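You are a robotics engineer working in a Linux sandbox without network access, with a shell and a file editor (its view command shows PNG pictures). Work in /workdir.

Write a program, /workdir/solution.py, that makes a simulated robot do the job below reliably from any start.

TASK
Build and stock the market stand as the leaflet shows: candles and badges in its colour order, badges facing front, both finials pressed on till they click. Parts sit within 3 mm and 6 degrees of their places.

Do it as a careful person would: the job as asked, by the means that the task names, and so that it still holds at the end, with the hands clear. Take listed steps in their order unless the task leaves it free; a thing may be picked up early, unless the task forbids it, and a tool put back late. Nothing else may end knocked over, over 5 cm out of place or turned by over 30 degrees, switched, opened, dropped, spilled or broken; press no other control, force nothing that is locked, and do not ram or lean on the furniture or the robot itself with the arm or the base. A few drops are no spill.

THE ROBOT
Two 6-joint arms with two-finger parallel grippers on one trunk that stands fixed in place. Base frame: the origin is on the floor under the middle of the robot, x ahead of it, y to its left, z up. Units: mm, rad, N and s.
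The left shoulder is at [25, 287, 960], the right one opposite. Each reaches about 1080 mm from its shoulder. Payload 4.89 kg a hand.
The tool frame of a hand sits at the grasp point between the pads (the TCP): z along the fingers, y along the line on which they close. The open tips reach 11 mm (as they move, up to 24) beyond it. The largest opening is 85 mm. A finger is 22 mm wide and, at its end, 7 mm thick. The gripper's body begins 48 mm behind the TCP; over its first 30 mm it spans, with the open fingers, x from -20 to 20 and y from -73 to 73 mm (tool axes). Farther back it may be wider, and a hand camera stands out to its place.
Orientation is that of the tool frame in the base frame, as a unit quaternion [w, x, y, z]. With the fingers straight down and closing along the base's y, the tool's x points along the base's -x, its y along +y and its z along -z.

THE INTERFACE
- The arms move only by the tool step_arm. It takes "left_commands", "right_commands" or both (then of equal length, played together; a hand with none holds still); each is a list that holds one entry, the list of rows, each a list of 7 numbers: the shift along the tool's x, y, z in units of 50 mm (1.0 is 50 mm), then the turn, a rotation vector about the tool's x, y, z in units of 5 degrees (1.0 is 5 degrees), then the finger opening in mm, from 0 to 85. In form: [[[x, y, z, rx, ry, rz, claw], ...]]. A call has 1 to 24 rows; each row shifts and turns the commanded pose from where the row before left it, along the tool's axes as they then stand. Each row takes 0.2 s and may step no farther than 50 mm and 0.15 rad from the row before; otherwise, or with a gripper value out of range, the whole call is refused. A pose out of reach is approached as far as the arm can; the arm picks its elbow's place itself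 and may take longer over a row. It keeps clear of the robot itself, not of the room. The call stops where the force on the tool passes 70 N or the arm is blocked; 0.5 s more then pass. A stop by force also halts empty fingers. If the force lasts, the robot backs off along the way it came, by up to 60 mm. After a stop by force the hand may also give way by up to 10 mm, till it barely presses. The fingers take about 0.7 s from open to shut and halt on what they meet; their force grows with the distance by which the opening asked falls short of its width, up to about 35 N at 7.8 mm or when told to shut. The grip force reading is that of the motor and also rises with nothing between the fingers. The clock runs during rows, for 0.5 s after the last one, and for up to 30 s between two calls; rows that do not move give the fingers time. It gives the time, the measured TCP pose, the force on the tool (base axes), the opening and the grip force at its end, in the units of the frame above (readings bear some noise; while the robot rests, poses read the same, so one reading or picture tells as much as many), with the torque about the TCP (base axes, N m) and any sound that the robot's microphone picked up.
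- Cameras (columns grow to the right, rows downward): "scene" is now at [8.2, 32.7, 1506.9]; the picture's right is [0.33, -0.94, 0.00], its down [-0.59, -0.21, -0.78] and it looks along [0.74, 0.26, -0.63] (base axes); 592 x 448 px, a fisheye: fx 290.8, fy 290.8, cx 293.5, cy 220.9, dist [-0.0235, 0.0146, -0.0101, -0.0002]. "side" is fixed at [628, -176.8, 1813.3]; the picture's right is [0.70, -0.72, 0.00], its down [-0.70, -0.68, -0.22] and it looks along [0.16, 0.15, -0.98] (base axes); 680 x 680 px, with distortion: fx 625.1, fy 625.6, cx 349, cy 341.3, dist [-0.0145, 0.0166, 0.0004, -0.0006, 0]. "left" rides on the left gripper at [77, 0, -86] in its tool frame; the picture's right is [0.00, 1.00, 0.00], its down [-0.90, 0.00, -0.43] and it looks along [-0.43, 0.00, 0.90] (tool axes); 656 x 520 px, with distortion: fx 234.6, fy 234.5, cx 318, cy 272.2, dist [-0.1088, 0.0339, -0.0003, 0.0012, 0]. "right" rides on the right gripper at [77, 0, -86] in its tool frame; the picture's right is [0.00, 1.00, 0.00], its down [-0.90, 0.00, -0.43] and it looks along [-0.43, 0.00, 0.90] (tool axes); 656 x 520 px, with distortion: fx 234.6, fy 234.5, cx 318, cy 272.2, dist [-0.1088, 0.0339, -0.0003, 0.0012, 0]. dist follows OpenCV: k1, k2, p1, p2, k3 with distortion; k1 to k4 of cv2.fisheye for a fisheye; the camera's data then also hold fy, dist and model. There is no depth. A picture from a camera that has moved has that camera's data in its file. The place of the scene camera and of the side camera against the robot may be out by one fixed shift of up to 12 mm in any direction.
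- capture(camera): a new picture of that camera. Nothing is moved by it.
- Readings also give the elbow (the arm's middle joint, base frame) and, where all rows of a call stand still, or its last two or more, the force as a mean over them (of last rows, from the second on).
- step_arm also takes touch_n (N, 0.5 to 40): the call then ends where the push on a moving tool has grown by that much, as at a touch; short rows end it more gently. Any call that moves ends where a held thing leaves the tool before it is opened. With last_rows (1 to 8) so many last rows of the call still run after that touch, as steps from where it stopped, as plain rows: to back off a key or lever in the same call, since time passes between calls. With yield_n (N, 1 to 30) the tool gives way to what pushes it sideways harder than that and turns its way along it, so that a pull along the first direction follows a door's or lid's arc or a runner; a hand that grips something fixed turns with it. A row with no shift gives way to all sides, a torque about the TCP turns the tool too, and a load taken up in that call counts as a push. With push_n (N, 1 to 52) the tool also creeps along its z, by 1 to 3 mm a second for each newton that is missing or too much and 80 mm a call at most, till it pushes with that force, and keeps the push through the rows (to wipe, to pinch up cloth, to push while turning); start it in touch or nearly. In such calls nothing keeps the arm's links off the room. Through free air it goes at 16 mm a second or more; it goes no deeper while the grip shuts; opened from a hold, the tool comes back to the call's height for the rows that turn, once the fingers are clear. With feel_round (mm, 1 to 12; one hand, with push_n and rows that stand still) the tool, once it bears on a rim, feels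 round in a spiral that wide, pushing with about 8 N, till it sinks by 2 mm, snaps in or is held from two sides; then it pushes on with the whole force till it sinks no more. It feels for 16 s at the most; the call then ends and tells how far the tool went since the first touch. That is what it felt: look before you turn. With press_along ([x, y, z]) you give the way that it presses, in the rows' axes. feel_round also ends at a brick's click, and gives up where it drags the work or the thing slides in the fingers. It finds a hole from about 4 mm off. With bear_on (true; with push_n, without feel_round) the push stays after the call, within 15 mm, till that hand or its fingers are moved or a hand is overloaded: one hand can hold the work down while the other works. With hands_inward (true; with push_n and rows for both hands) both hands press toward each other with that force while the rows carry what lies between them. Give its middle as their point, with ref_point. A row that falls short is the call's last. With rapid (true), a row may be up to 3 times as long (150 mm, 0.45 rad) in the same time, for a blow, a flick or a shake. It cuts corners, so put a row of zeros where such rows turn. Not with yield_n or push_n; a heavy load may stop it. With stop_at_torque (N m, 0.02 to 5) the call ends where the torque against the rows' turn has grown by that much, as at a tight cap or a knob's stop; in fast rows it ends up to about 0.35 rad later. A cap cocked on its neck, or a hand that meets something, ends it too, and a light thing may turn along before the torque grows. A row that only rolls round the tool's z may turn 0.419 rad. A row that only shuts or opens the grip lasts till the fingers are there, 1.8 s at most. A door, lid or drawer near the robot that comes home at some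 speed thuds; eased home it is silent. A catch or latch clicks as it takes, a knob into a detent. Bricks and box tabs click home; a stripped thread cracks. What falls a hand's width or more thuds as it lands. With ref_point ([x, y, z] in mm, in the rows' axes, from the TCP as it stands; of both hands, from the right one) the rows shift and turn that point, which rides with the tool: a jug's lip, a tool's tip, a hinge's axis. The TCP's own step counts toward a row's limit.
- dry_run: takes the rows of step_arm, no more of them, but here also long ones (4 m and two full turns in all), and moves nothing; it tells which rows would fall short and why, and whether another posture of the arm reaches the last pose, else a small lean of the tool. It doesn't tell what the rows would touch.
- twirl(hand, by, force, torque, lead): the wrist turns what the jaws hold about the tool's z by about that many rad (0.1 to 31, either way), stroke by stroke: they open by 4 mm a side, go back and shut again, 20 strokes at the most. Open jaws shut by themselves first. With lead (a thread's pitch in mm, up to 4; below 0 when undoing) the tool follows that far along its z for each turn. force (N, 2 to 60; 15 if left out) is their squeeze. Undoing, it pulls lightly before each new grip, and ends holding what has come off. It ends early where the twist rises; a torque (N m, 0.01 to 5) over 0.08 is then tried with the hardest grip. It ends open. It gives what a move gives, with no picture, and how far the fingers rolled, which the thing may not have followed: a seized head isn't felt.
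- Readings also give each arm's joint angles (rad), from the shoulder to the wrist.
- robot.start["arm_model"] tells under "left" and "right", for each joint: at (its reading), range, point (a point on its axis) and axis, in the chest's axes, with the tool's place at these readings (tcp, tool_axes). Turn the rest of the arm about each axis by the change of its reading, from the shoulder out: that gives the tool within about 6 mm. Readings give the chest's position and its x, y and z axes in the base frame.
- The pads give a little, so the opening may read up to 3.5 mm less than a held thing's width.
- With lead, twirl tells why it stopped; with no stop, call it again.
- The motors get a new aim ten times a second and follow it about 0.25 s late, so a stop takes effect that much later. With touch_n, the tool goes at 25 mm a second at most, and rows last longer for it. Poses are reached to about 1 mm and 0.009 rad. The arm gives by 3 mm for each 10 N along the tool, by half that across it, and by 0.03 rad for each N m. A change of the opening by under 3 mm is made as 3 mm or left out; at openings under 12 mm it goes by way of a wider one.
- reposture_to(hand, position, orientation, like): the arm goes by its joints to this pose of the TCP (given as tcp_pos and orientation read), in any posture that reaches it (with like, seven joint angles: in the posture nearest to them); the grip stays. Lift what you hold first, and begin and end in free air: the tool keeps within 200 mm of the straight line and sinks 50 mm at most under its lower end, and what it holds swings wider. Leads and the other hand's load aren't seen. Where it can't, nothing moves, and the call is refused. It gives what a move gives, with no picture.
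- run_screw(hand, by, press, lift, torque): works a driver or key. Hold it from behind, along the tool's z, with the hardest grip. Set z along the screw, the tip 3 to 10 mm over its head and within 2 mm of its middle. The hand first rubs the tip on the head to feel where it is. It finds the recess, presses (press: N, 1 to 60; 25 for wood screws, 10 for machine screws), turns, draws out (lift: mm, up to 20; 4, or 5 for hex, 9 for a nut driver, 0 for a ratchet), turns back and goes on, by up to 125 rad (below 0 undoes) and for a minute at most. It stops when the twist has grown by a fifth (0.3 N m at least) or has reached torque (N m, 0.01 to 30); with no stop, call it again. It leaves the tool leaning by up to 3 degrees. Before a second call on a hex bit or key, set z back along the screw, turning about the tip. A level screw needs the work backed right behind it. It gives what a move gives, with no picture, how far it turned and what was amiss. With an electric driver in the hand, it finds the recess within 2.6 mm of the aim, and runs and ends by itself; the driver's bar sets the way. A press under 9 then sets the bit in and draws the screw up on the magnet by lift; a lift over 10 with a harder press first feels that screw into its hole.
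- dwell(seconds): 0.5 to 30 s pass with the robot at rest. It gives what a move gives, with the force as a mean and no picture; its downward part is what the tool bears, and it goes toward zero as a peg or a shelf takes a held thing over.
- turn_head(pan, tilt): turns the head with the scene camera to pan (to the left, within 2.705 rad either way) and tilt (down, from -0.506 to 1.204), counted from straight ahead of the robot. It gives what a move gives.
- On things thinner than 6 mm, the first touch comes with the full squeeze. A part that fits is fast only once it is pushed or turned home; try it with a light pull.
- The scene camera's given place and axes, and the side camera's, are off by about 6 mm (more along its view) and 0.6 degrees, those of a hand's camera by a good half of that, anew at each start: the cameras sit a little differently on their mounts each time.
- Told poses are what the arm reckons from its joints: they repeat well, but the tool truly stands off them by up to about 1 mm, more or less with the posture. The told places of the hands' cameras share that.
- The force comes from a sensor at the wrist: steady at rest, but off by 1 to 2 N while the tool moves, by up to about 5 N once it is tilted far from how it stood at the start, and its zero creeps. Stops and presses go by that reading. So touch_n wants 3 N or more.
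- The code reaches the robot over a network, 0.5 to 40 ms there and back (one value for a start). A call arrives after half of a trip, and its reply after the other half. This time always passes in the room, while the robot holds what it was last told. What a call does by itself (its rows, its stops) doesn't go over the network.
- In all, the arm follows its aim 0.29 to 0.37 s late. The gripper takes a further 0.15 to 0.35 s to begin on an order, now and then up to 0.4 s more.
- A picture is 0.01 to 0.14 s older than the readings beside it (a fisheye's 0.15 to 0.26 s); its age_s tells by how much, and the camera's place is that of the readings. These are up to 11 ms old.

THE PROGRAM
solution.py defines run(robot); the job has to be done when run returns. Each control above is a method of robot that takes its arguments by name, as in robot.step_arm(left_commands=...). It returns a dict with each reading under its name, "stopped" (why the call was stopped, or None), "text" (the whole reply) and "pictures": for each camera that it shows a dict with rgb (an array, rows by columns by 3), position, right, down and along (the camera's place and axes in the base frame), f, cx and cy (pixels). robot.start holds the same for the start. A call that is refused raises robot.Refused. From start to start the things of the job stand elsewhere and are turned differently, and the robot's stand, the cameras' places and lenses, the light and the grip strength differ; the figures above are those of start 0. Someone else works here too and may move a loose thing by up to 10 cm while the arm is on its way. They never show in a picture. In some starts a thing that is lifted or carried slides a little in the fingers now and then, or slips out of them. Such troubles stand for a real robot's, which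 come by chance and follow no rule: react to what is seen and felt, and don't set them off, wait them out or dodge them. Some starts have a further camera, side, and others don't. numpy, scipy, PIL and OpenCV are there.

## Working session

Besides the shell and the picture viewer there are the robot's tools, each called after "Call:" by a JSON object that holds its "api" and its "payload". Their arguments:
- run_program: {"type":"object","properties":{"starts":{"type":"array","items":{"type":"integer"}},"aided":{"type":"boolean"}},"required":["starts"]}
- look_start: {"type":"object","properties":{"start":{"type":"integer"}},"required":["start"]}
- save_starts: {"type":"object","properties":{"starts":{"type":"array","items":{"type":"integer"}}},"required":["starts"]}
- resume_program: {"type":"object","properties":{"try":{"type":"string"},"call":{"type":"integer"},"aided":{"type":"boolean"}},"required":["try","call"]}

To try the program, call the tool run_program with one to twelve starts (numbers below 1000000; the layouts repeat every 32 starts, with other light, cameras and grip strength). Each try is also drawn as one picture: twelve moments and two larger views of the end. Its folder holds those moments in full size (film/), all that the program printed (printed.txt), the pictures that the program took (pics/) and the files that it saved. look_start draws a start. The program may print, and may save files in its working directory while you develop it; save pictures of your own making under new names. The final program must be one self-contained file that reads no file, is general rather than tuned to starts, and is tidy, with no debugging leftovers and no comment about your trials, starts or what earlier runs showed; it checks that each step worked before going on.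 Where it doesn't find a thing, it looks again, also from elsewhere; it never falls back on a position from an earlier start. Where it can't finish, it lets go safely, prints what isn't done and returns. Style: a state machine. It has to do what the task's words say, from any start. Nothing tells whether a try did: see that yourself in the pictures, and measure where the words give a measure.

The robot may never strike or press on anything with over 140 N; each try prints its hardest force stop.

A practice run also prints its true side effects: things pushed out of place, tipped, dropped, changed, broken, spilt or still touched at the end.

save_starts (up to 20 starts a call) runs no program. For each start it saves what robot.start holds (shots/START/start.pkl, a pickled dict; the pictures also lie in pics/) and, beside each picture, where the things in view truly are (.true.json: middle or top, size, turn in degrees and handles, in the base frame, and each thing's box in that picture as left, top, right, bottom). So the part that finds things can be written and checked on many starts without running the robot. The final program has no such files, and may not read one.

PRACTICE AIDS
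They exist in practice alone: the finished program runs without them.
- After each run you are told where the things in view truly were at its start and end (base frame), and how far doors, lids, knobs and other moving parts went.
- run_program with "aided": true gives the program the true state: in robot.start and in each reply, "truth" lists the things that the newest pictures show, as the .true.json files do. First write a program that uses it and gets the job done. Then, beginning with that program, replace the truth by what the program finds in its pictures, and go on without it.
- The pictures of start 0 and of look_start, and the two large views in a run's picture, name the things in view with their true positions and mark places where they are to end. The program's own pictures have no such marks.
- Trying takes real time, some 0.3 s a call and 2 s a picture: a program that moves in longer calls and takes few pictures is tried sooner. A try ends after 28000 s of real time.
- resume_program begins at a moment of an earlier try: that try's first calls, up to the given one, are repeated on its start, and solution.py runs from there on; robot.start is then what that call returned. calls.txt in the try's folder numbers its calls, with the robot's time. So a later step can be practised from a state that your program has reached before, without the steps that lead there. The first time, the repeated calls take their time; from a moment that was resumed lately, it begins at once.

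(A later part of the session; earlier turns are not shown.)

Call:
{"api": "run_program", "payload": {"starts": [132,133,134,135,136,137,138,139,140,141,142,143]}}

```text
start 132: the program ran to its end; ended at 947 s after 668 calls; force stops 0; side effects: none; picture: runs/013_start132/film.png
truly, at the start (base frame, mm): stall stand base middle [810.0, -6.0, 750.0], turned 22.0 degrees; stepped side middle [941.0, -346.0, 794.0], turned -89.0 degrees; stepped side middle [941.0, -401.0, 794.0], turned -89.0 degrees; badge shelf middle [903.0, 295.0, 762.0], turned 4.0 degrees; candle shelf middle [846.0, 379.0, 762.0], turned 1.0 degrees; badge card middle [748.0, -284.0, 772.0], turned -89.0 degrees; badge card middle [749.0, -400.0, 772.0], turned -89.0 degrees; badge card middle [747.0, -226.0, 772.0], turned -89.0 degrees; badge card middle [748.0, -342.0, 772.0], turned -89.0 degrees; stall candle middle [816.0, -341.0, 786.0], turned -89.0 degrees; stall candle middle [815.0, -225.0, 786.0], turned -89.0 degrees; stall candle middle [816.0, -399.0, 786.0], turned -89.0 degrees; stall candle middle [815.0, -283.0, 786.0], turned -89.0 degrees; sign post middle [985.0, -221.0, 809.0], turned -89.0 degrees; sign post middle [985.0, -281.0, 809.0], turned -89.0 degrees; stall sign middle [735.0, 213.0, 772.0], turned -7.0 degrees
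truly, at the end (base frame, mm): stall stand base middle [801.0, -3.0, 750.0], turned -72.0 degrees; stepped side middle [764.0, 116.0, 798.0], turned -72.0 degrees; stepped side middle [841.0, -122.0, 798.0], turned -72.0 degrees; badge shelf middle [830.0, 6.0, 838.0], turned -72.0 degrees; candle shelf middle [773.0, -13.0, 802.0], turned -72.0 degrees; badge card middle [807.0, 68.0, 863.0], turned -72.0 degrees; badge card middle [820.0, 26.0, 863.0], turned -72.0 degrees; badge card middle [834.0, -16.0, 863.0], turned -72.0 degrees; badge card middle [847.0, -58.0, 863.0], turned -72.0 degrees; stall candle middle [749.0, 65.0, 802.0], turned -57.0 degrees; stall candle middle [765.0, 13.0, 802.0], turned -78.0 degrees; stall candle middle [780.0, -38.0, 802.0], turned -57.0 degrees; stall candle middle [798.0, -90.0, 802.0], turned -72.0 degrees; sign post middle [862.0, -89.0, 896.0], turned -59.0 degrees; sign post middle [799.0, 101.0, 896.0], turned -26.0 degrees; stall sign middle [831.0, 6.0, 932.0], turned -72.0 degrees
The leaflet shows the badges blue, orange, purple, green and the candles yellow, purple, green, red.
red finial: the part slipped out of the fingers
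red finial: no grip reaches both the part and its place
red finial: no grip reaches both the part and its place
red finial: no grip reaches both the part and its place
red finial: no grip reaches both the part and its place
red finial: no grip reaches both the part and its place
Not done: red finial
{'calls': 668, 't': 946.9, 'pics': 128} 1463 92

start 133: the program ran to its end; ended at 1135 s after 830 calls; force stops 0; side effects: none; picture: runs/013_start133/film.png
truly, at the start (base frame, mm): stall stand base middle [799.0, -79.0, 750.0], turned -159.0 degrees; stepped side middle [900.0, -403.0, 794.0], turned -94.0 degrees; stepped side middle [897.0, -458.0, 794.0], turned -94.0 degrees; badge shelf middle [805.0, 231.0, 762.0], turned -1.0 degrees; candle shelf middle [806.0, 321.0, 762.0], turned -1.0 degrees; badge card middle [712.0, -326.0, 772.0], turned -94.0 degrees; badge card middle [704.0, -442.0, 772.0], turned -94.0 degrees; badge card middle [716.0, -268.0, 772.0], turned -94.0 degrees; badge card middle [708.0, -384.0, 772.0], turned -94.0 degrees; stall candle middle [776.0, -389.0, 786.0], turned -94.0 degrees; stall candle middle [783.0, -273.0, 786.0], turned -94.0 degrees; stall candle middle [772.0, -447.0, 786.0], turned -94.0 degrees; stall candle middle [780.0, -331.0, 786.0], turned -94.0 degrees; sign post middle [953.0, -281.0, 809.0], turned -94.0 degrees; sign post middle [949.0, -341.0, 809.0], turned -94.0 degrees; stall sign middle [804.0, 156.0, 774.0], turned -1.0 degrees
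truly, at the end (base frame, mm): stall stand base middle [759.0, -121.0, 750.0], turned -158.0 degrees; stepped side middle [875.0, -74.0, 798.0], turned -158.0 degrees; stepped side middle [644.0, -168.0, 798.0], turned -158.0 degrees; badge shelf middle [771.0, -149.0, 838.0], turned 22.0 degrees; candle shelf middle [748.0, -93.0, 802.0], turned 22.0 degrees; badge card middle [830.0, -121.0, 863.0], turned -158.0 degrees; badge card middle [790.0, -139.0, 863.0], turned -158.0 degrees; badge card middle [748.0, -154.0, 863.0], turned -158.0 degrees; badge card middle [708.0, -171.0, 863.0], turned -158.0 degrees; stall candle middle [823.0, -63.0, 802.0], turned -143.0 degrees; stall candle middle [773.0, -83.0, 802.0], turned -119.0 degrees; stall candle middle [723.0, -103.0, 802.0], turned -113.0 degrees; stall candle middle [672.0, -123.0, 802.0], turned -128.0 degrees; sign post middle [678.0, -188.0, 896.0], turned -79.0 degrees; sign post middle [864.0, -112.0, 896.0], turned -98.0 degrees; stall sign middle [771.0, -150.0, 932.0], turned 22.0 degrees
The leaflet shows the badges blue, orange, purple, green and the candles yellow, purple, green, red.
pink candle shelf: the part slipped out of the fingers
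cream sign: the part does not go in
red finial: the part does not go in
red finial: the part slipped out of the fingers
The stand is built and stocked.
{'calls': 830, 't': 1135.0, 'pics': 149} 1950 79

start 134: the program ran to its end; ended at 856 s after 606 calls; force stops 0; side effects: none; picture: runs/013_start134/film.png
truly, at the start (base frame, mm): stall stand base middle [827.0, 195.0, 750.0], turned 0.0 degrees; stepped side middle [950.0, -190.0, 794.0], turned -90.0 degrees; stepped side middle [950.0, -245.0, 794.0], turned -90.0 degrees; badge shelf middle [855.0, 423.0, 762.0], turned 6.0 degrees; candle shelf middle [845.0, 513.0, 762.0], turned 6.0 degrees; badge card middle [757.0, -126.0, 772.0], turned -90.0 degrees; badge card middle [757.0, -242.0, 772.0], turned -90.0 degrees; badge card middle [757.0, -68.0, 772.0], turned -90.0 degrees; badge card middle [757.0, -184.0, 772.0], turned -90.0 degrees; stall candle middle [825.0, -184.0, 786.0], turned -90.0 degrees; stall candle middle [825.0, -68.0, 786.0], turned -90.0 degrees; stall candle middle [825.0, -242.0, 786.0], turned -90.0 degrees; stall candle middle [825.0, -126.0, 786.0], turned -90.0 degrees; sign post middle [995.0, -65.0, 809.0], turned -90.0 degrees; sign post middle [995.0, -125.0, 809.0], turned -90.0 degrees; stall sign middle [838.0, 345.0, 774.0], turned 175.0 degrees
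truly, at the end (base frame, mm): stall stand base middle [799.0, 142.0, 750.0], turned -55.0 degrees; stepped side middle [871.0, 40.0, 798.0], turned -55.0 degrees; stepped side middle [728.0, 245.0, 798.0], turned -55.0 degrees; badge shelf middle [824.0, 159.0, 838.0], turned -55.0 degrees; candle shelf middle [774.0, 125.0, 802.0], turned -55.0 degrees; badge card middle [783.0, 211.0, 863.0], turned -55.0 degrees; badge card middle [808.0, 175.0, 863.0], turned -55.0 degrees; badge card middle [833.0, 139.0, 863.0], turned -55.0 degrees; badge card middle [859.0, 103.0, 863.0], turned -55.0 degrees; stall candle middle [727.0, 192.0, 802.0], turned -54.0 degrees; stall candle middle [758.0, 147.0, 802.0], turned -55.0 degrees; stall candle middle [789.0, 102.0, 802.0], turned -55.0 degrees; stall candle middle [819.0, 59.0, 802.0], turned -70.0 degrees; sign post middle [882.0, 77.0, 896.0], turned -39.0 degrees; sign post middle [767.0, 241.0, 896.0], turned -40.0 degrees; stall sign middle [824.0, 158.0, 932.0], turned 125.0 degrees
The leaflet shows the badges blue, orange, purple, green and the candles yellow, purple, green, red.
yellow candle: the part did not stay in its seat
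The stand is built and stocked.
{'calls': 606, 't': 855.5, 'pics': 125} 1350 52

start 135: the program ran to its end; ended at 844 s after 594 calls; force stops 0; side effects: none; picture: runs/013_start135/film.png
truly, at the start (base frame, mm): stall stand base middle [760.0, -9.0, 750.0], turned 19.0 degrees; stepped side middle [890.0, -345.0, 794.0], turned -88.0 degrees; stepped side middle [891.0, -400.0, 794.0], turned -88.0 degrees; badge shelf middle [795.0, 288.0, 762.0], turned -6.0 degrees; candle shelf middle [804.0, 378.0, 762.0], turned -6.0 degrees; badge card middle [695.0, -286.0, 772.0], turned -88.0 degrees; badge card middle [699.0, -402.0, 772.0], turned -88.0 degrees; badge card middle [694.0, -228.0, 772.0], turned -88.0 degrees; badge card middle [697.0, -344.0, 772.0], turned -88.0 degrees; stall candle middle [765.0, -342.0, 786.0], turned -88.0 degrees; stall candle middle [762.0, -226.0, 786.0], turned -88.0 degrees; stall candle middle [766.0, -400.0, 786.0], turned -88.0 degrees; stall candle middle [763.0, -284.0, 786.0], turned -88.0 degrees; sign post middle [931.0, -219.0, 809.0], turned -88.0 degrees; sign post middle [933.0, -279.0, 809.0], turned -88.0 degrees; stall sign middle [788.0, 214.0, 774.0], turned -6.0 degrees
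truly, at the end (base frame, mm): stall stand base middle [759.0, 7.0, 750.0], turned -20.0 degrees; stepped side middle [642.0, 51.0, 798.0], turned -20.0 degrees; stepped side middle [877.0, -35.0, 798.0], turned -20.0 degrees; badge shelf middle [770.0, 36.0, 838.0], turned -20.0 degrees; candle shelf middle [749.0, -21.0, 802.0], turned -20.0 degrees; badge card middle [707.0, 56.0, 863.0], turned -20.0 degrees; badge card middle [749.0, 40.0, 863.0], turned -20.0 degrees; badge card middle [789.0, 25.0, 863.0], turned -20.0 degrees; badge card middle [830.0, 10.0, 863.0], turned -20.0 degrees; stall candle middle [673.0, 8.0, 802.0], turned -35.0 degrees; stall candle middle [723.0, -11.0, 802.0], turned -20.0 degrees; stall candle middle [775.0, -31.0, 802.0], turned -5.0 degrees; stall candle middle [825.0, -49.0, 802.0], turned -20.0 degrees; sign post middle [864.0, 1.0, 896.0], turned -80.0 degrees; sign post middle [676.0, 71.0, 896.0], turned -110.0 degrees; stall sign middle [770.0, 36.0, 932.0], turned -20.0 degrees
The leaflet shows the badges blue, orange, purple, green and the candles yellow, purple, green, red.
red finial: the finial is not where it was
The stand is built and stocked.
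{'calls': 594, 't': 844.3, 'pics': 128} 1323 55

start 136: the program ran to its end; ended at 796 s after 580 calls; force stops 0; side effects: none; picture: runs/013_start136/film.png
truly, at the start (base frame, mm): stall stand base middle [857.0, -39.0, 750.0], turned -167.0 degrees; stepped side middle [950.0, -340.0, 794.0], turned -90.0 degrees; stepped side middle [950.0, -395.0, 794.0], turned -90.0 degrees; badge shelf middle [828.0, 251.0, 762.0], turned -13.0 degrees; candle shelf middle [848.0, 339.0, 762.0], turned -13.0 degrees; badge card middle [757.0, -276.0, 772.0], turned -90.0 degrees; badge card middle [757.0, -392.0, 772.0], turned -90.0 degrees; badge card middle [757.0, -218.0, 772.0], turned -90.0 degrees; badge card middle [757.0, -334.0, 772.0], turned -90.0 degrees; stall candle middle [825.0, -334.0, 786.0], turned -90.0 degrees; stall candle middle [825.0, -218.0, 786.0], turned -90.0 degrees; stall candle middle [825.0, -392.0, 786.0], turned -90.0 degrees; stall candle middle [825.0, -276.0, 786.0], turned -90.0 degrees; sign post middle [995.0, -215.0, 809.0], turned -90.0 degrees; sign post middle [995.0, -275.0, 809.0], turned -90.0 degrees; stall sign middle [812.0, 178.0, 774.0], turned -13.0 degrees
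truly, at the end (base frame, mm): stall stand base middle [719.0, -18.0, 750.0], turned -88.0 degrees; stepped side middle [716.0, 106.0, 798.0], turned -88.0 degrees; stepped side middle [724.0, -143.0, 798.0], turned -88.0 degrees; badge shelf middle [750.0, -18.0, 838.0], turned -88.0 degrees; candle shelf middle [690.0, -20.0, 802.0], turned -88.0 degrees; badge card middle [744.0, 48.0, 863.0], turned -88.0 degrees; badge card middle [746.0, 3.0, 863.0], turned -88.0 degrees; badge card middle [747.0, -41.0, 863.0], turned -88.0 degrees; badge card middle [749.0, -85.0, 863.0], turned -88.0 degrees; stall candle middle [686.0, 61.0, 802.0], turned -58.0 degrees; stall candle middle [688.0, 7.0, 802.0], turned -58.0 degrees; stall candle middle [690.0, -47.0, 802.0], turned -58.0 degrees; stall candle middle [691.0, -101.0, 802.0], turned -73.0 degrees; sign post middle [754.0, -118.0, 896.0], turned -58.0 degrees; sign post middle [747.0, 82.0, 896.0], turned -57.0 degrees; stall sign middle [751.0, -18.0, 932.0], turned -88.0 degrees
The leaflet shows the badges blue, orange, purple, green and the candles yellow, purple, green, red.
The stand is built and stocked.
{'calls': 580, 't': 796.3, 'pics': 118} 1262 48

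start 137: the program ran to its end; ended at 835 s after 609 calls; force stops 0; side effects: none; picture: runs/013_start137/film.png
truly, at the start (base frame, mm): stall stand base middle [722.0, 107.0, 750.0], turned 170.0 degrees; stepped side middle [889.0, -303.0, 794.0], turned -93.0 degrees; stepped side middle [887.0, -358.0, 794.0], turned -93.0 degrees; badge shelf middle [800.0, 340.0, 762.0], turned 0.0 degrees; candle shelf middle [800.0, 430.0, 762.0], turned 0.0 degrees; badge card middle [700.0, -229.0, 772.0], turned -93.0 degrees; badge card middle [694.0, -345.0, 772.0], turned -93.0 degrees; badge card middle [703.0, -171.0, 772.0], turned -93.0 degrees; badge card middle [697.0, -287.0, 772.0], turned -93.0 degrees; stall candle middle [765.0, -291.0, 786.0], turned -93.0 degrees; stall candle middle [771.0, -175.0, 786.0], turned -93.0 degrees; stall candle middle [762.0, -349.0, 786.0], turned -93.0 degrees; stall candle middle [768.0, -233.0, 786.0], turned -93.0 degrees; sign post middle [941.0, -181.0, 809.0], turned -93.0 degrees; sign post middle [938.0, -241.0, 809.0], turned -93.0 degrees; stall sign middle [793.0, 274.0, 774.0], turned -6.0 degrees
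truly, at the end (base frame, mm): stall stand base middle [745.0, 46.0, 750.0], turned -101.0 degrees; stepped side middle [769.0, 168.0, 798.0], turned -101.0 degrees; stepped side middle [722.0, -77.0, 798.0], turned -101.0 degrees; badge shelf middle [775.0, 39.0, 838.0], turned -101.0 degrees; candle shelf middle [715.0, 51.0, 802.0], turned -101.0 degrees; badge card middle [783.0, 105.0, 863.0], turned -101.0 degrees; badge card middle [775.0, 61.0, 863.0], turned -101.0 degrees; badge card middle [767.0, 18.0, 863.0], turned -101.0 degrees; badge card middle [759.0, -25.0, 863.0], turned -101.0 degrees; stall candle middle [730.0, 130.0, 802.0], turned -86.0 degrees; stall candle middle [720.0, 77.0, 802.0], turned -86.0 degrees; stall candle middle [709.0, 25.0, 802.0], turned -70.0 degrees; stall candle middle [699.0, -29.0, 802.0], turned -71.0 degrees; sign post middle [756.0, -59.0, 896.0], turned -70.0 degrees; sign post middle [793.0, 137.0, 896.0], turned -56.0 degrees; stall sign middle [775.0, 39.0, 932.0], turned -101.0 degrees
The leaflet shows the badges blue, orange, purple, green and the candles yellow, purple, green, red.
The stand is built and stocked.
{'calls': 609, 't': 835.2, 'pics': 119} 1324 48

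start 138: the program ran to its end; ended at 799 s after 690 calls; force stops 0; side effects: none; picture: runs/013_start138/film.png
truly, at the start (base frame, mm): stall stand base middle [787.0, 26.0, 750.0], turned 29.0 degrees; stepped side middle [900.0, -290.0, 794.0], turned -90.0 degrees; stepped side middle [900.0, -345.0, 794.0], turned -90.0 degrees; badge shelf middle [799.0, 327.0, 762.0], turned 1.0 degrees; candle shelf middle [843.0, 407.0, 762.0], turned 177.0 degrees; badge card middle [707.0, -226.0, 772.0], turned -90.0 degrees; badge card middle [707.0, -342.0, 772.0], turned -90.0 degrees; badge card middle [707.0, -168.0, 772.0], turned -90.0 degrees; badge card middle [707.0, -284.0, 772.0], turned -90.0 degrees; stall candle middle [775.0, -284.0, 786.0], turned -90.0 degrees; stall candle middle [775.0, -168.0, 786.0], turned -90.0 degrees; stall candle middle [775.0, -342.0, 786.0], turned -90.0 degrees; stall candle middle [775.0, -226.0, 786.0], turned -90.0 degrees; sign post middle [945.0, -165.0, 809.0], turned -90.0 degrees; sign post middle [945.0, -225.0, 809.0], turned -90.0 degrees; stall sign middle [801.0, 252.0, 774.0], turned 1.0 degrees
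truly, at the end (base frame, mm): stall stand base middle [747.0, 7.0, 750.0], turned -1.0 degrees; stepped side middle [622.0, 10.0, 798.0], turned -1.0 degrees; stepped side middle [872.0, 6.0, 798.0], turned -1.0 degrees; badge shelf middle [748.0, 38.0, 838.0], turned -1.0 degrees; candle shelf middle [747.0, -22.0, 802.0], turned 179.0 degrees; badge card middle [711.0, 123.0, 743.0], turned -1.0 degrees; badge card middle [707.0, -342.0, 772.0], turned -90.0 degrees; badge card middle [707.0, -168.0, 772.0], turned -90.0 degrees; badge card middle [707.0, -284.0, 772.0], turned -90.0 degrees; stall candle middle [774.0, -285.0, 786.0], turned -90.0 degrees; stall candle middle [775.0, -169.0, 786.0], turned -90.0 degrees; stall candle middle [774.0, -343.0, 786.0], turned -90.0 degrees; stall candle middle [774.0, -227.0, 786.0], turned -90.0 degrees; sign post middle [945.0, -166.0, 809.0], turned -90.0 degrees; sign post middle [944.0, -226.0, 809.0], turned -90.0 degrees; stall sign middle [801.0, 252.0, 774.0], turned 1.0 degrees
The leaflet shows the badges blue, orange, purple, green and the candles yellow, purple, green, red.
blue badge: the part does not go in
blue badge: the part does not go in
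blue badge: the part does not go in
blue badge: the part does not go in
blue badge: the part does not go in
blue badge: the part does not go in
Not done: blue badge, orange badge, purple badge, green badge, yellow candle, purple candle, green candle, red candle, amber post, amber post, cream sign, red finial, red finial
{'calls': 690, 't': 799.2, 'pics': 78} 1393 28

start 139: the program ran to its end; ended at 793 s after 590 calls; force stops 0; side effects: none; picture: runs/013_start139/film.png
truly, at the start (base frame, mm): stall stand base middle [815.0, 48.0, 750.0], turned -73.0 degrees; stepped side middle [900.0, -290.0, 794.0], turned -90.0 degrees; stepped side middle [900.0, -345.0, 794.0], turned -90.0 degrees; badge shelf middle [829.0, 325.0, 762.0], turned 180.0 degrees; candle shelf middle [800.0, 430.0, 762.0], turned 0.0 degrees; badge card middle [707.0, -226.0, 772.0], turned -90.0 degrees; badge card middle [707.0, -342.0, 772.0], turned -90.0 degrees; badge card middle [707.0, -168.0, 772.0], turned -90.0 degrees; badge card middle [707.0, -284.0, 772.0], turned -90.0 degrees; stall candle middle [775.0, -284.0, 786.0], turned -90.0 degrees; stall candle middle [775.0, -168.0, 786.0], turned -90.0 degrees; stall candle middle [775.0, -342.0, 786.0], turned -90.0 degrees; stall candle middle [775.0, -226.0, 786.0], turned -90.0 degrees; sign post middle [945.0, -165.0, 809.0], turned -90.0 degrees; sign post middle [945.0, -225.0, 809.0], turned -90.0 degrees; stall sign middle [800.0, 265.0, 774.0], turned 0.0 degrees
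truly, at the end (base frame, mm): stall stand base middle [740.0, 52.0, 750.0], turned -53.0 degrees; stepped side middle [666.0, 152.0, 798.0], turned -53.0 degrees; stepped side middle [816.0, -48.0, 798.0], turned -53.0 degrees; badge shelf middle [765.0, 71.0, 838.0], turned 127.0 degrees; candle shelf middle [717.0, 34.0, 802.0], turned -53.0 degrees; badge card middle [722.0, 121.0, 863.0], turned -53.0 degrees; badge card middle [749.0, 85.0, 863.0], turned -53.0 degrees; badge card middle [775.0, 50.0, 863.0], turned -53.0 degrees; badge card middle [802.0, 15.0, 863.0], turned -53.0 degrees; stall candle middle [669.0, 99.0, 802.0], turned -53.0 degrees; stall candle middle [701.0, 55.0, 802.0], turned -53.0 degrees; stall candle middle [732.0, 13.0, 802.0], turned -53.0 degrees; stall candle middle [765.0, -31.0, 802.0], turned -53.0 degrees; sign post middle [825.0, -9.0, 896.0], turned -128.0 degrees; sign post middle [705.0, 151.0, 896.0], turned -111.0 degrees; stall sign middle [765.0, 71.0, 932.0], turned -53.0 degrees
The leaflet shows the badges blue, orange, purple, green and the candles yellow, purple, green, red.
The stand is built and stocked.
{'calls': 590, 't': 793.0, 'pics': 121} 1263 48

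start 140: the program ran to its end; ended at 855 s after 613 calls; force stops 0; side effects: none; picture: runs/013_start140/film.png
truly, at the start (base frame, mm): stall stand base middle [771.0, 106.0, 750.0], turned -121.0 degrees; stepped side middle [900.0, -240.0, 794.0], turned -90.0 degrees; stepped side middle [900.0, -295.0, 794.0], turned -90.0 degrees; badge shelf middle [800.0, 390.0, 762.0], turned 0.0 degrees; candle shelf middle [800.0, 480.0, 762.0], turned 0.0 degrees; badge card middle [707.0, -176.0, 772.0], turned -90.0 degrees; badge card middle [707.0, -292.0, 772.0], turned -90.0 degrees; badge card middle [707.0, -118.0, 772.0], turned -90.0 degrees; badge card middle [707.0, -234.0, 772.0], turned -90.0 degrees; stall candle middle [775.0, -234.0, 786.0], turned -90.0 degrees; stall candle middle [775.0, -118.0, 786.0], turned -90.0 degrees; stall candle middle [775.0, -292.0, 786.0], turned -90.0 degrees; stall candle middle [775.0, -176.0, 786.0], turned -90.0 degrees; sign post middle [945.0, -115.0, 809.0], turned -90.0 degrees; sign post middle [945.0, -175.0, 809.0], turned -90.0 degrees; stall sign middle [693.0, 316.0, 773.0], turned 7.0 degrees
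truly, at the end (base frame, mm): stall stand base middle [675.0, 106.0, 750.0], turned -91.0 degrees; stepped side middle [674.0, -19.0, 798.0], turned -91.0 degrees; stepped side middle [677.0, 231.0, 798.0], turned -91.0 degrees; badge shelf middle [705.0, 105.0, 838.0], turned -91.0 degrees; candle shelf middle [645.0, 106.0, 802.0], turned -91.0 degrees; badge card middle [702.0, 172.0, 863.0], turned -91.0 degrees; badge card middle [702.0, 127.0, 863.0], turned -91.0 degrees; badge card middle [701.0, 83.0, 863.0], turned -91.0 degrees; badge card middle [701.0, 39.0, 863.0], turned -91.0 degrees; stall candle middle [646.0, 187.0, 802.0], turned -75.0 degrees; stall candle middle [645.0, 133.0, 802.0], turned -75.0 degrees; stall candle middle [644.0, 79.0, 802.0], turned -76.0 degrees; stall candle middle [644.0, 25.0, 802.0], turned -90.0 degrees; sign post middle [704.0, 5.0, 896.0], turned -46.0 degrees; sign post middle [706.0, 205.0, 896.0], turned -61.0 degrees; stall sign middle [705.0, 105.0, 932.0], turned -91.0 degrees
The leaflet shows the badges blue, orange, purple, green and the candles yellow, purple, green, red.
red finial: the finial is not where it was
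The stand is built and stocked.
{'calls': 613, 't': 854.6, 'pics': 130} 1307 55

start 141: the program ran to its end; ended at 412 s after 293 calls; force stops 0; side effects: none; picture: runs/013_start141/film.png
truly, at the start (base frame, mm): stall stand base middle [791.0, 1.0, 750.0], turned -136.0 degrees; stepped side middle [900.0, -340.0, 794.0], turned -90.0 degrees; stepped side middle [900.0, -395.0, 794.0], turned -90.0 degrees; badge shelf middle [800.0, 290.0, 762.0], turned 0.0 degrees; candle shelf middle [800.0, 380.0, 762.0], turned 0.0 degrees; badge card middle [707.0, -276.0, 772.0], turned -90.0 degrees; badge card middle [707.0, -392.0, 772.0], turned -90.0 degrees; badge card middle [707.0, -218.0, 772.0], turned -90.0 degrees; badge card middle [707.0, -334.0, 772.0], turned -90.0 degrees; stall candle middle [775.0, -334.0, 786.0], turned -90.0 degrees; stall candle middle [775.0, -218.0, 786.0], turned -90.0 degrees; stall candle middle [775.0, -392.0, 786.0], turned -90.0 degrees; stall candle middle [775.0, -276.0, 786.0], turned -90.0 degrees; sign post middle [945.0, -215.0, 809.0], turned -90.0 degrees; sign post middle [945.0, -275.0, 809.0], turned -90.0 degrees; stall sign middle [800.0, 215.0, 774.0], turned 0.0 degrees
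truly, at the end (base frame, mm): stall stand base middle [692.0, 0.0, 750.0], turned -96.0 degrees; stepped side middle [706.0, 124.0, 798.0], turned -96.0 degrees; stepped side middle [681.0, -125.0, 798.0], turned -96.0 degrees; badge shelf middle [724.0, -4.0, 838.0], turned -96.0 degrees; candle shelf middle [664.0, 3.0, 802.0], turned -96.0 degrees; badge card middle [726.0, 62.0, 863.0], turned -96.0 degrees; badge card middle [722.0, 18.0, 863.0], turned -96.0 degrees; badge card middle [718.0, -26.0, 863.0], turned -96.0 degrees; badge card middle [654.0, -315.0, 743.0], turned 1.0 degrees; stall candle middle [775.0, -334.0, 786.0], turned -90.0 degrees; stall candle middle [775.0, -218.0, 786.0], turned -90.0 degrees; stall candle middle [775.0, -392.0, 786.0], turned -90.0 degrees; stall candle middle [775.0, -276.0, 786.0], turned -90.0 degrees; sign post middle [945.0, -215.0, 809.0], turned -90.0 degrees; sign post middle [945.0, -275.0, 809.0], turned -90.0 degrees; stall sign middle [800.0, 215.0, 774.0], turned 0.0 degrees
The leaflet shows the badges blue, orange, purple, green and the candles yellow, purple, green, red.
green badge: the part slipped out of the fingers
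green badge: no grip reaches both the part and its place
green badge: no grip reaches both the part and its place
green badge: no grip reaches both the part and its place
green badge: no grip reaches both the part and its place
green badge: no grip reaches both the part and its place
Not done: green badge, yellow candle, purple candle, green candle, red candle, amber post, amber post, cream sign, red finial, red finial
{'calls': 293, 't': 412.1, 'pics': 68} 657 39

start 142: the program ran to its end; ended at 763 s after 569 calls; force stops 0; side effects: none; picture: runs/013_start142/film.png
truly, at the start (base frame, mm): stall stand base middle [860.0, 88.0, 750.0], turned 7.0 degrees; stepped side middle [983.0, -295.0, 794.0], turned -90.0 degrees; stepped side middle [982.0, -350.0, 794.0], turned -90.0 degrees; badge shelf middle [889.0, 309.0, 762.0], turned -7.0 degrees; candle shelf middle [901.0, 399.0, 762.0], turned -7.0 degrees; badge card middle [790.0, -229.0, 772.0], turned -90.0 degrees; badge card middle [789.0, -345.0, 772.0], turned -90.0 degrees; badge card middle [791.0, -171.0, 772.0], turned -90.0 degrees; badge card middle [790.0, -287.0, 772.0], turned -90.0 degrees; stall candle middle [858.0, -288.0, 786.0], turned -90.0 degrees; stall candle middle [859.0, -172.0, 786.0], turned -90.0 degrees; stall candle middle [857.0, -346.0, 786.0], turned -90.0 degrees; stall candle middle [858.0, -230.0, 786.0], turned -90.0 degrees; sign post middle [1029.0, -170.0, 809.0], turned -90.0 degrees; sign post middle [1028.0, -230.0, 809.0], turned -90.0 degrees; stall sign middle [836.0, 238.0, 771.0], turned 179.0 degrees
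truly, at the end (base frame, mm): stall stand base middle [783.0, 27.0, 750.0], turned -92.0 degrees; stepped side middle [789.0, 152.0, 798.0], turned -93.0 degrees; stepped side middle [778.0, -98.0, 798.0], turned -93.0 degrees; badge shelf middle [813.0, 26.0, 838.0], turned -93.0 degrees; candle shelf middle [753.0, 29.0, 802.0], turned -92.0 degrees; badge card middle [813.0, 91.0, 863.0], turned -93.0 degrees; badge card middle [811.0, 47.0, 863.0], turned -93.0 degrees; badge card middle [809.0, 3.0, 863.0], turned -93.0 degrees; badge card middle [807.0, -41.0, 863.0], turned -93.0 degrees; stall candle middle [757.0, 110.0, 802.0], turned -78.0 degrees; stall candle middle [754.0, 56.0, 802.0], turned -62.0 degrees; stall candle middle [752.0, 2.0, 802.0], turned -77.0 degrees; stall candle middle [750.0, -52.0, 802.0], turned -77.0 degrees; sign post middle [809.0, -75.0, 896.0], turned -77.0 degrees; sign post middle [818.0, 125.0, 896.0], turned -63.0 degrees; stall sign middle [814.0, 25.0, 932.0], turned 87.0 degrees
The leaflet shows the badges blue, orange, purple, green and the candles yellow, purple, green, red.
The stand is built and stocked.
{'calls': 569, 't': 763.4, 'pics': 118} 1151 46

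start 143: the program ran to its end; ended at 973 s after 672 calls; force stops 0; side effects: none; picture: runs/013_start143/film.png
truly, at the start (base frame, mm): stall stand base middle [856.0, 25.0, 750.0], turned 174.0 degrees; stepped side middle [950.0, -290.0, 794.0], turned -90.0 degrees; stepped side middle [950.0, -345.0, 794.0], turned -90.0 degrees; badge shelf middle [946.0, 308.0, 762.0], turned -6.0 degrees; candle shelf middle [864.0, 421.0, 762.0], turned -9.0 degrees; badge card middle [757.0, -226.0, 772.0], turned -90.0 degrees; badge card middle [757.0, -342.0, 772.0], turned -90.0 degrees; badge card middle [757.0, -168.0, 772.0], turned -90.0 degrees; badge card middle [757.0, -284.0, 772.0], turned -90.0 degrees; stall candle middle [825.0, -284.0, 786.0], turned -90.0 degrees; stall candle middle [825.0, -168.0, 786.0], turned -90.0 degrees; stall candle middle [825.0, -342.0, 786.0], turned -90.0 degrees; stall candle middle [825.0, -226.0, 786.0], turned -90.0 degrees; sign post middle [995.0, -165.0, 809.0], turned -90.0 degrees; sign post middle [995.0, -225.0, 809.0], turned -90.0 degrees; stall sign middle [828.0, 229.0, 768.0], turned -17.0 degrees
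truly, at the end (base frame, mm): stall stand base middle [734.0, 37.0, 750.0], turned -86.0 degrees; stepped side middle [727.0, 162.0, 798.0], turned -87.0 degrees; stepped side middle [743.0, -88.0, 798.0], turned -86.0 degrees; badge shelf middle [765.0, 39.0, 838.0], turned -86.0 degrees; candle shelf middle [704.0, 35.0, 802.0], turned -87.0 degrees; badge card middle [757.0, 104.0, 863.0], turned -86.0 degrees; badge card middle [760.0, 60.0, 863.0], turned -86.0 degrees; badge card middle [763.0, 16.0, 863.0], turned -86.0 degrees; badge card middle [765.0, -28.0, 863.0], turned -86.0 degrees; stall candle middle [699.0, 116.0, 802.0], turned -72.0 degrees; stall candle middle [703.0, 62.0, 802.0], turned -71.0 degrees; stall candle middle [705.0, 8.0, 802.0], turned -72.0 degrees; stall candle middle [709.0, -46.0, 802.0], turned -71.0 degrees; sign post middle [772.0, -61.0, 896.0], turned -71.0 degrees; sign post middle [759.0, 138.0, 896.0], turned -42.0 degrees; stall sign middle [765.0, 39.0, 932.0], turned -86.0 degrees
The leaflet shows the badges blue, orange, purple, green and the candles yellow, purple, green, red.
cream sign: the sign is not where it was
red finial: the finial is not where it was
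The stand is built and stocked.
{'calls': 672, 't': 972.8, 'pics': 147} 1457 82
```

```bash
cd /workdir && cp -r src /tmp/src_013 && cat src/a_geom.py src/b_shapes.py
```

```text
import copy
import itertools

import cv2
import numpy as np
from scipy.ndimage import distance_transform_edt, gaussian_filter1d
from scipy.spatial import cKDTree
from scipy.spatial.transform import Rotation
from scipy.stats import qmc

# ---------------------------------------------------------------------------
# Geometry helpers (mm; poses are 4 x 4 matrices)
# ---------------------------------------------------------------------------

EX, EY, EZ = np.eye(3)


def unit(v):
    v = np.asarray(v, float)
    return v / np.maximum(np.linalg.norm(v, axis=-1, keepdims=True), 1e-9)


def pose(position=(0, 0, 0), axes=None):
    T = np.eye(4)
    T[:3, 3] = position
    if axes is not None:
        T[:3, :3] = axes
    return T


def shift(x=0.0, y=0.0, z=0.0):
    return pose((x, y, z))


def spin(vector):
    """Rotation matrix of a rotation vector in rad."""
    return cv2.Rodrigues(np.asarray(vector, float))[0]


def turn(axis, degrees):
    return pose(axes=spin(np.asarray(axis, float) * np.radians(degrees)))


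def rotvec(R):
    return Rotation.from_matrix(R[:3, :3]).as_rotvec()


def inverse(T):
    return pose(-T[:3, :3].T @ T[:3, 3], T[:3, :3].T)


def carry(T, points):
    return np.asarray(points, float) @ T[:3, :3].T + T[:3, 3]


def nudged(T, twist):
    """T shifted and turned by a small twist given in its own axes."""
    return T @ pose(twist[:3], spin(twist[3:]))


def twist_between(A, B):
    D = inverse(A) @ B
    return np.r_[D[:3, 3], rotvec(D)]


def distance(A, B):
    return float(np.linalg.norm(A[:3, 3] - B[:3, 3]))


def angle(A, B):
    return float(np.degrees(np.linalg.norm(rotvec(A[:3, :3].T @ B[:3, :3]))))


def yaw_of(T):
    return float(np.degrees(np.arctan2(T[1, 0], T[0, 0])))


def lean_of(T):
    return float(np.degrees(np.arccos(np.clip(T[2, 2], -1, 1))))


def at_height(T, z):
    return pose((T[0, 3], T[1, 3], z), T[:3, :3])


# ---------------------------------------------------------------------------
# Shapes
# ---------------------------------------------------------------------------

OUTLINE, RIM, PAINT = 0, 1, 2
CORNERS = np.array(list(itertools.product((-1, 1), repeat=3)))


class Shape:
    """Edges for the camera to match, boxes that hide or block, and marks of colour."""

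    def __init__(self, is_plain=lambda points: slice(None)):
        self.rows = []          # point, tangent, two faces' normals, ways and widths, kind
        self.boxes = []         # middle and half size of boxes that enclose it
        self.cores = []         # the same of boxes that it encloses
        self.rounds = []        # radius, bottom and top of turned sections
        self.marks = []         # point, colour, and weight (below 0: not of that colour)
        self.body = None        # points spread through where it shows its own colour
        self.is_plain = is_plain

    def box(self, low, high, core=1.0):
        low, high = np.array(low, float), np.array(high, float)
        self.boxes.append(np.r_[(low + high) / 2, np.abs(high - low) / 2])
        self.cores.append(self.boxes[-1] * (1, 1, 1, core, core, 1))
        return self

    def sample(self, point, tangent, face_a, face_b, kind):
        self.rows.append(np.r_[point, tangent, face_a[0], face_a[1], face_a[2],
                               face_b[0], face_b[1], face_b[2], kind])

    def edge(self, a, b, face_a, face_b, kind=OUTLINE, step=4.0):
        """A straight edge; a face is its normal, its way from the edge and its width."""
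        a, b = np.array(a, float), np.array(b, float)
        length = np.linalg.norm(b - a)
        margin = min(1.5, length * 0.3) / length
        for s in np.linspace(margin, 1 - margin, max(2, int(length / step))):
            self.sample(a + s * (b - a), unit(b - a), face_a, face_b, kind)
        return self

    def prism(self, outline, low, high, axes=np.eye(3), kind=OUTLINE, step=4.0):
        """An anticlockwise outline drawn out along the third of the axes; a hole runs clockwise."""
        u, v, w = np.asarray(axes, float)
        corners = [x * u + y * v for x, y in outline]
        for before, a, b in zip(np.roll(corners, 1, 0), corners, np.roll(corners, -1, 0)):
            along, earlier = unit(b - a), unit(a - before)
            out, length = np.cross(along, w), np.linalg.norm(b - a)
            for level, up in ((high, w), (low, -w)):
                self.edge(a + level * w, b + level * w, (up, -out, 10), (out, -up, high - low), kind, step)
            if kind == OUTLINE and np.cross(earlier, along) @ w > 0:
                self.edge(a + low * w, a + high * w, (out, along, length),
                          (np.cross(earlier, w), -earlier, np.linalg.norm(a - before)), kind, min(step, 2.0))
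        return self

    def block(self, length, width, height, step=4.0):
        x, y = length / 2, width / 2
        self.prism([(-x, -y), (x, -y), (x, y), (-x, y)], 0, height, step=step)
        return self.box((-x, -y, 0), (x, y, height))

    def slot(self, x, y, length, width, low, high):
        a, b = length / 2, width / 2
        return self.prism([(x - a, y - b), (x - a, y + b), (x + a, y + b), (x + a, y - b)],
                          low, high, kind=RIM, step=3.0)

    def bore(self, x, y, radius, low, high):
        for out in compass(int(8 + 1.5 * radius)):
            for level, up in ((high, EZ), (low, -EZ)):
                self.sample(radius * out + (x, y, level), np.cross(EZ, out),
                            (up, out, 5), (-out, -up, high - low), RIM)
        return self

    def turned(self, radius, low, high, ends=(-1, 1)):
        self.rounds.append((radius, low, high))
        for out in compass(int(10 + 2 * radius)):
            for end in ends:
                self.sample(radius * out + (0, 0, high if end > 0 else low), np.cross(EZ, out),
                            (end * EZ, -out, 2 * radius), (out, -end * EZ, high - low), OUTLINE)
        return self.box((-radius, -radius, low), (radius, radius, high), core=0.68)

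    def mark(self, xs, ys, z, colour, weight, T=np.eye(4)):
        """A grid of marks that share the weight."""
        points = [(x, y, z) for x in xs for y in ys]
        self.marks += [(carry(T, p), colour, weight / len(points)) for p in points]
        return self

    def mark_top(self, length, width, z, colour, ring=0.5):
        """Marks just inside a top face, and just outside it, where its colour ends."""
        x, y = length / 2, width / 2
        xs, ys = np.linspace(5 - x, x - 5, 11), np.linspace(4 - y, y - 4, 2 + int(width / 45))
        self.mark(xs, ys, z, colour, 1.0)
        return self.mark(xs, (-y - 8, y + 8), z, colour, -ring).mark((-x - 8, x + 8), ys, z, colour, -ring / 2)

    def done(self):
        self.rows, self.boxes, self.cores = np.array(self.rows), np.array(self.boxes), np.array(self.cores)
        self.corners = (self.boxes[:, None, :3] + CORNERS * self.boxes[:, None, 3:]).reshape(-1, 3)
        self.middle = (self.corners.min(0) + self.corners.max(0)) / 2
        volumes, spots = self.cores[:, 3:].prod(1) + 1e-9, qmc.Halton(4, scramble=False).random(200)
        cores = self.cores[np.searchsorted(np.cumsum(volumes) / volumes.sum(), spots[:, 0])]
        body = cores[:, :3] + (1.8 * spots[:, 1:] - 0.9) * cores[:, 3:]
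        self.body = body[self.is_plain(body)][:96]
        return self

    def edges_from(self, eye):
        """The edge samples, with the flanks of turned sections as seen from eye."""
        flanks = Shape()
        reach, towards = np.hypot(*eye[:2]), np.arctan2(eye[1], eye[0])
        front = np.array([np.cos(towards), np.sin(towards), 0])
        for radius, low, high in self.rounds:
            for sign in (-1, 1) if reach > 1.3 * radius else ():
                out = spin(sign * np.arccos(radius / reach) * EZ) @ front
                flanks.edge(radius * out + low * EZ, radius * out + high * EZ,
                            (front, -out, 2 * radius), (-front, -out, 2 * radius), step=2.5)
        return np.vstack([self.rows, *flanks.rows])


def compass(count):
    return [np.array([np.cos(a), np.sin(a), 0]) for a in np.linspace(0, 2 * np.pi, count, endpoint=False)]


def finger_reach(opening):
    """How far the finger tips stand beyond the TCP."""
    return float(np.sqrt(57.5 ** 2 - (opening / 2 - 5.7) ** 2) - 33.0)


def finger_boxes(opening):
    """Middle and half size, in the tool's axes, of boxes that enclose the fingers."""
    inner, tip = opening / 2, finger_reach(opening)
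    shape = Shape()
    for side in (-1, 1):
        shape.box((-11, side * inner, tip - 38), (11, side * (inner + 7.5), tip))
        shape.box((-13.5, side * (inner + 5), tip - 42), (13.5, side * (inner + 14), tip - 5))
        shape.box((-20, side * inner * 0.6, -52), (20, side * (inner + 28), tip - 37))
        shape.box((-14, side * inner, -52), (14, side * min(inner + 44, 73), tip - 52))
    return np.array(shape.boxes)


PALM = np.array(Shape().box((-20, -73, -80), (20, 73, -48)).boxes)
HAND_BODY = np.array(Shape().box((-20, -73, -80), (20, 73, -48)).box((-42, -48, -290), (42, 48, -78))
                     .box((20, -32, -130), (102, 32, -70)).boxes)


# ---------------------------------------------------------------------------
# The kit. A part's origin is the middle of its foot; the fingers close along its y.
# ---------------------------------------------------------------------------

TABLE_Z = 740.0
TABLE = (shift(z=TABLE_Z), np.array([[1000, 0, -50, 480, 900, 50]], float))
RACK_Z = 756.0
TRAY_TOP = 16.0
ROW = np.array([-1.5, -0.5, 0.5, 1.5])
SHEET = turn(EX, 60.0)          # the leaflet's face from the middle of its foot: x right, y up the page


def base_shape():
    shape = Shape().block(300, 140, 20).mark_top(300, 140, 20, "wood")
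    for x in (-1, 1):
        shape.slot(125 * x, 0, 9.9, 101, 8, 20)
        shape.edge((110 * x, -62, 20.3), (110 * x, -69, 20.3), (EZ, -x * EX, 7), (EZ, x * EX, 10), PAINT, 2)
    shape.edge((-110, -62, 20.3), (110, -62, 20.3), (EZ, -EY, 7), (EZ, EY, 10), PAINT)
    shape.mark((-125, 125), np.linspace(-40, 40, 5), 20, "dark", 0.5)
    return shape.mark(np.linspace(-100, 100, 9), (-65,), 20, "red", 0.4)


def side_shape():
    outline = [(-50, 0), (50, 0), (50, 12), (60, 12), (60, 84), (43, 84), (43, 100), (17, 100), (17, 84),
               (0, 84), (0, 48), (-17, 48), (-17, 64), (-43, 64), (-43, 48), (-60, 48), (-60, 12), (-50, 12)]
    shape = Shape().prism(outline, -4.5, 4.5, (EX, EZ, -EY), step=3)
    for x0, x1, z0, z1 in ((-50, 50, 0, 12), (-60, 60, 12, 48), (0, 60, 48, 84),
                           (-43, -17, 48, 64), (17, 43, 84, 100)):
        shape.box((x0, -4.5, z0), (x1, 4.5, z1))
    return shape


def shelf_shape(colour):
    shape = Shape().block(280, 54, 12).mark_top(280, 54, 12, colour)
    for x in (-1, 1):
        shape.slot(125 * x, 0, 10, 27, 0, 12)
        if colour == "teal":
            shape.bore(100 * x, 0, 3.85, 0, 12)
    for i in ROW:
        if colour == "teal":
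            shape.slot(44 * i, 0, 37, 2.8, 3, 12)
        else:
            shape.bore(54 * i, 0, 11.7, 0, 12)
    return shape


def sign_shape():
    shape = Shape().block(224, 16, 36).bore(-100, 0, 4.35, 0, 36).bore(100, 0, 4.35, 0, 36)
    return shape.mark_top(224, 16, 36, "white", ring=0.7).mark((-100, 100), (0,), 36, "dark", 0.2)


def badge_shape():
    """A coloured card with a white button on its front."""
    shape = Shape(lambda points: np.hypot(points[:, 0], points[:, 2] - 28.5) > 15.5)
    return shape.block(36, 2, 56, step=3).box((-13, -5, 15.5), (13, -1, 41.5), core=0.7)


def tray_shape():
    shape = Shape().block(240, 290, TRAY_TOP, step=6).mark_top(240, 290, TRAY_TOP, "wood")
    for i in ROW:
        shape.slot(58 * i, -120, 37, 2.8, 4, TRAY_TOP).bore(58 * i, -55, 11.7, 4, TRAY_TOP)
    for side_x, post_x in ((35, -90), (90, -30)):
        shape.slot(side_x, 70, 9.9, 101, 4, TRAY_TOP).bore(post_x, 115, 4.2, 5, TRAY_TOP)
    return shape.mark((35, 90), (30, 70, 110), 50, "brown", 0.4)


def leaflet_shape():
    shape = Shape().prism([(-215, 0), (215, 0), (215, 300), (-215, 300)], -2, 0, SHEET[:3, :3].T, step=8)
    for up in range(0, 300, 30):
        low, high = carry(SHEET, (-215, up, 0)), carry(SHEET, (215, up + 30, 0))
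        shape.box(low, (215, 200, high[2]), core=0.0)
    across = np.linspace(45, 150, 6)
    shape.mark(across, (24, 38), 0, "reddish", 1.0, SHEET).mark(across, (52, 70), 0, "greenish", 0.7, SHEET)
    shape.mark((-195, -175, -35, -15, 10, 195), (20, 60), 0, "white", 0.5, SHEET)
    return shape.mark((-125, -105, -85), (32, 52), 0, "white", -0.3, SHEET)


SHAPES = {name: shape.done() for name, shape in {
    "base": base_shape(),
    "tray": tray_shape(),
    "leaflet": leaflet_shape(),
    "side": side_shape(),
    "candle shelf": shelf_shape("pink"),
    "badge shelf": shelf_shape("teal"),
    "sign": sign_shape(),
    "badge": badge_shape(),
    "candle": Shape().turned(11, 0, 76, (-1,)).box((-6, -6, 76), (6, 6, 85), core=0.2),
    "post": Shape().turned(3.5, 0, 11, (-1,)).turned(7, 11, 81).turned(4, 81, 118, (1,)).turned(2.6, 118, 127, (1,)),
    "finial": Shape().turned(10, 3, 13).turned(4, 19.4, 19.5, (1,)).box((-7, -7, 0), (7, 7, 19), core=0.3)
                     .mark((-4, 4), (-4, 4), 12, "red", 1.0).mark((-16, 16), (-16, 16), 8, "red", -1.0),
}.items()}


# How far a pose may be off: mm along and degrees about the thing's own axes.
SETTLED = (2.5, 2.5, 0, 0, 0, 1.2)
ON_TABLE = (8, 8, 0, 0, 0, 4)
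LEANING = (8, 8, 0.3, 0.3, 0.05, 4)
ON_RACK = (8, 8, 6, 1, 6, 3)
UPRIGHT = (3, 3, 0.2, 0.05, 0.05, 0.05)
LOOSE = (2, 2, 1.5, 1, 1.5, 1)
ANYHOW = (3, 3, 3, 4, 4, 4)
IN_SEAT = (0.4, 0.4, 0.3, 0.4, 0.3, 0.2)
WOBBLY = (0.4, 0.4, 0.4, 2.5, 0.7, 0.8)


class Thing:
    """Something in the room.

    Its pose counts from its parent, from the tool that holds it, or from the base frame. What sits
    in a seat or in the fingers has a home there, from which it strays only by its play.
    """

    def __init__(self, kind, colour, T, play=SETTLED):
        self.kind, self.colour, self.shape = kind, colour, SHAPES[kind]
        self.lay(T, play)

    def __str__(self):
        return f"{self.colour} {self.kind}"

    def world(self, view=None):
        if self.holder:
            return (view.tool if view and view.hand is self.holder else self.holder.tool) @ self.pose
        return self.parent.world() @ self.pose if self.parent else self.pose

    def solid(self, view=None):
        return self.world(view), self.shape.boxes

    def middle(self):
        return carry(self.world(), self.shape.middle)

    def lineage(self):
        return [self] + (self.parent.lineage() if self.parent else [])

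    def lay(self, T, play=ANYHOW):
        """Let it lie by itself at the pose T."""
        self.pose, self.play, self.pivot = T, play, self.shape.middle
        self.parent = self.holder = self.home = None

    def seat(self, T, parent):
        """Let it sit at the pose T, and go with the parent from now on."""
        self.lay(inverse(parent.world()) @ T, WOBBLY if self.kind == "badge" else IN_SEAT)
        self.parent, self.home, self.pivot = parent, self.pose, np.zeros(3)
```

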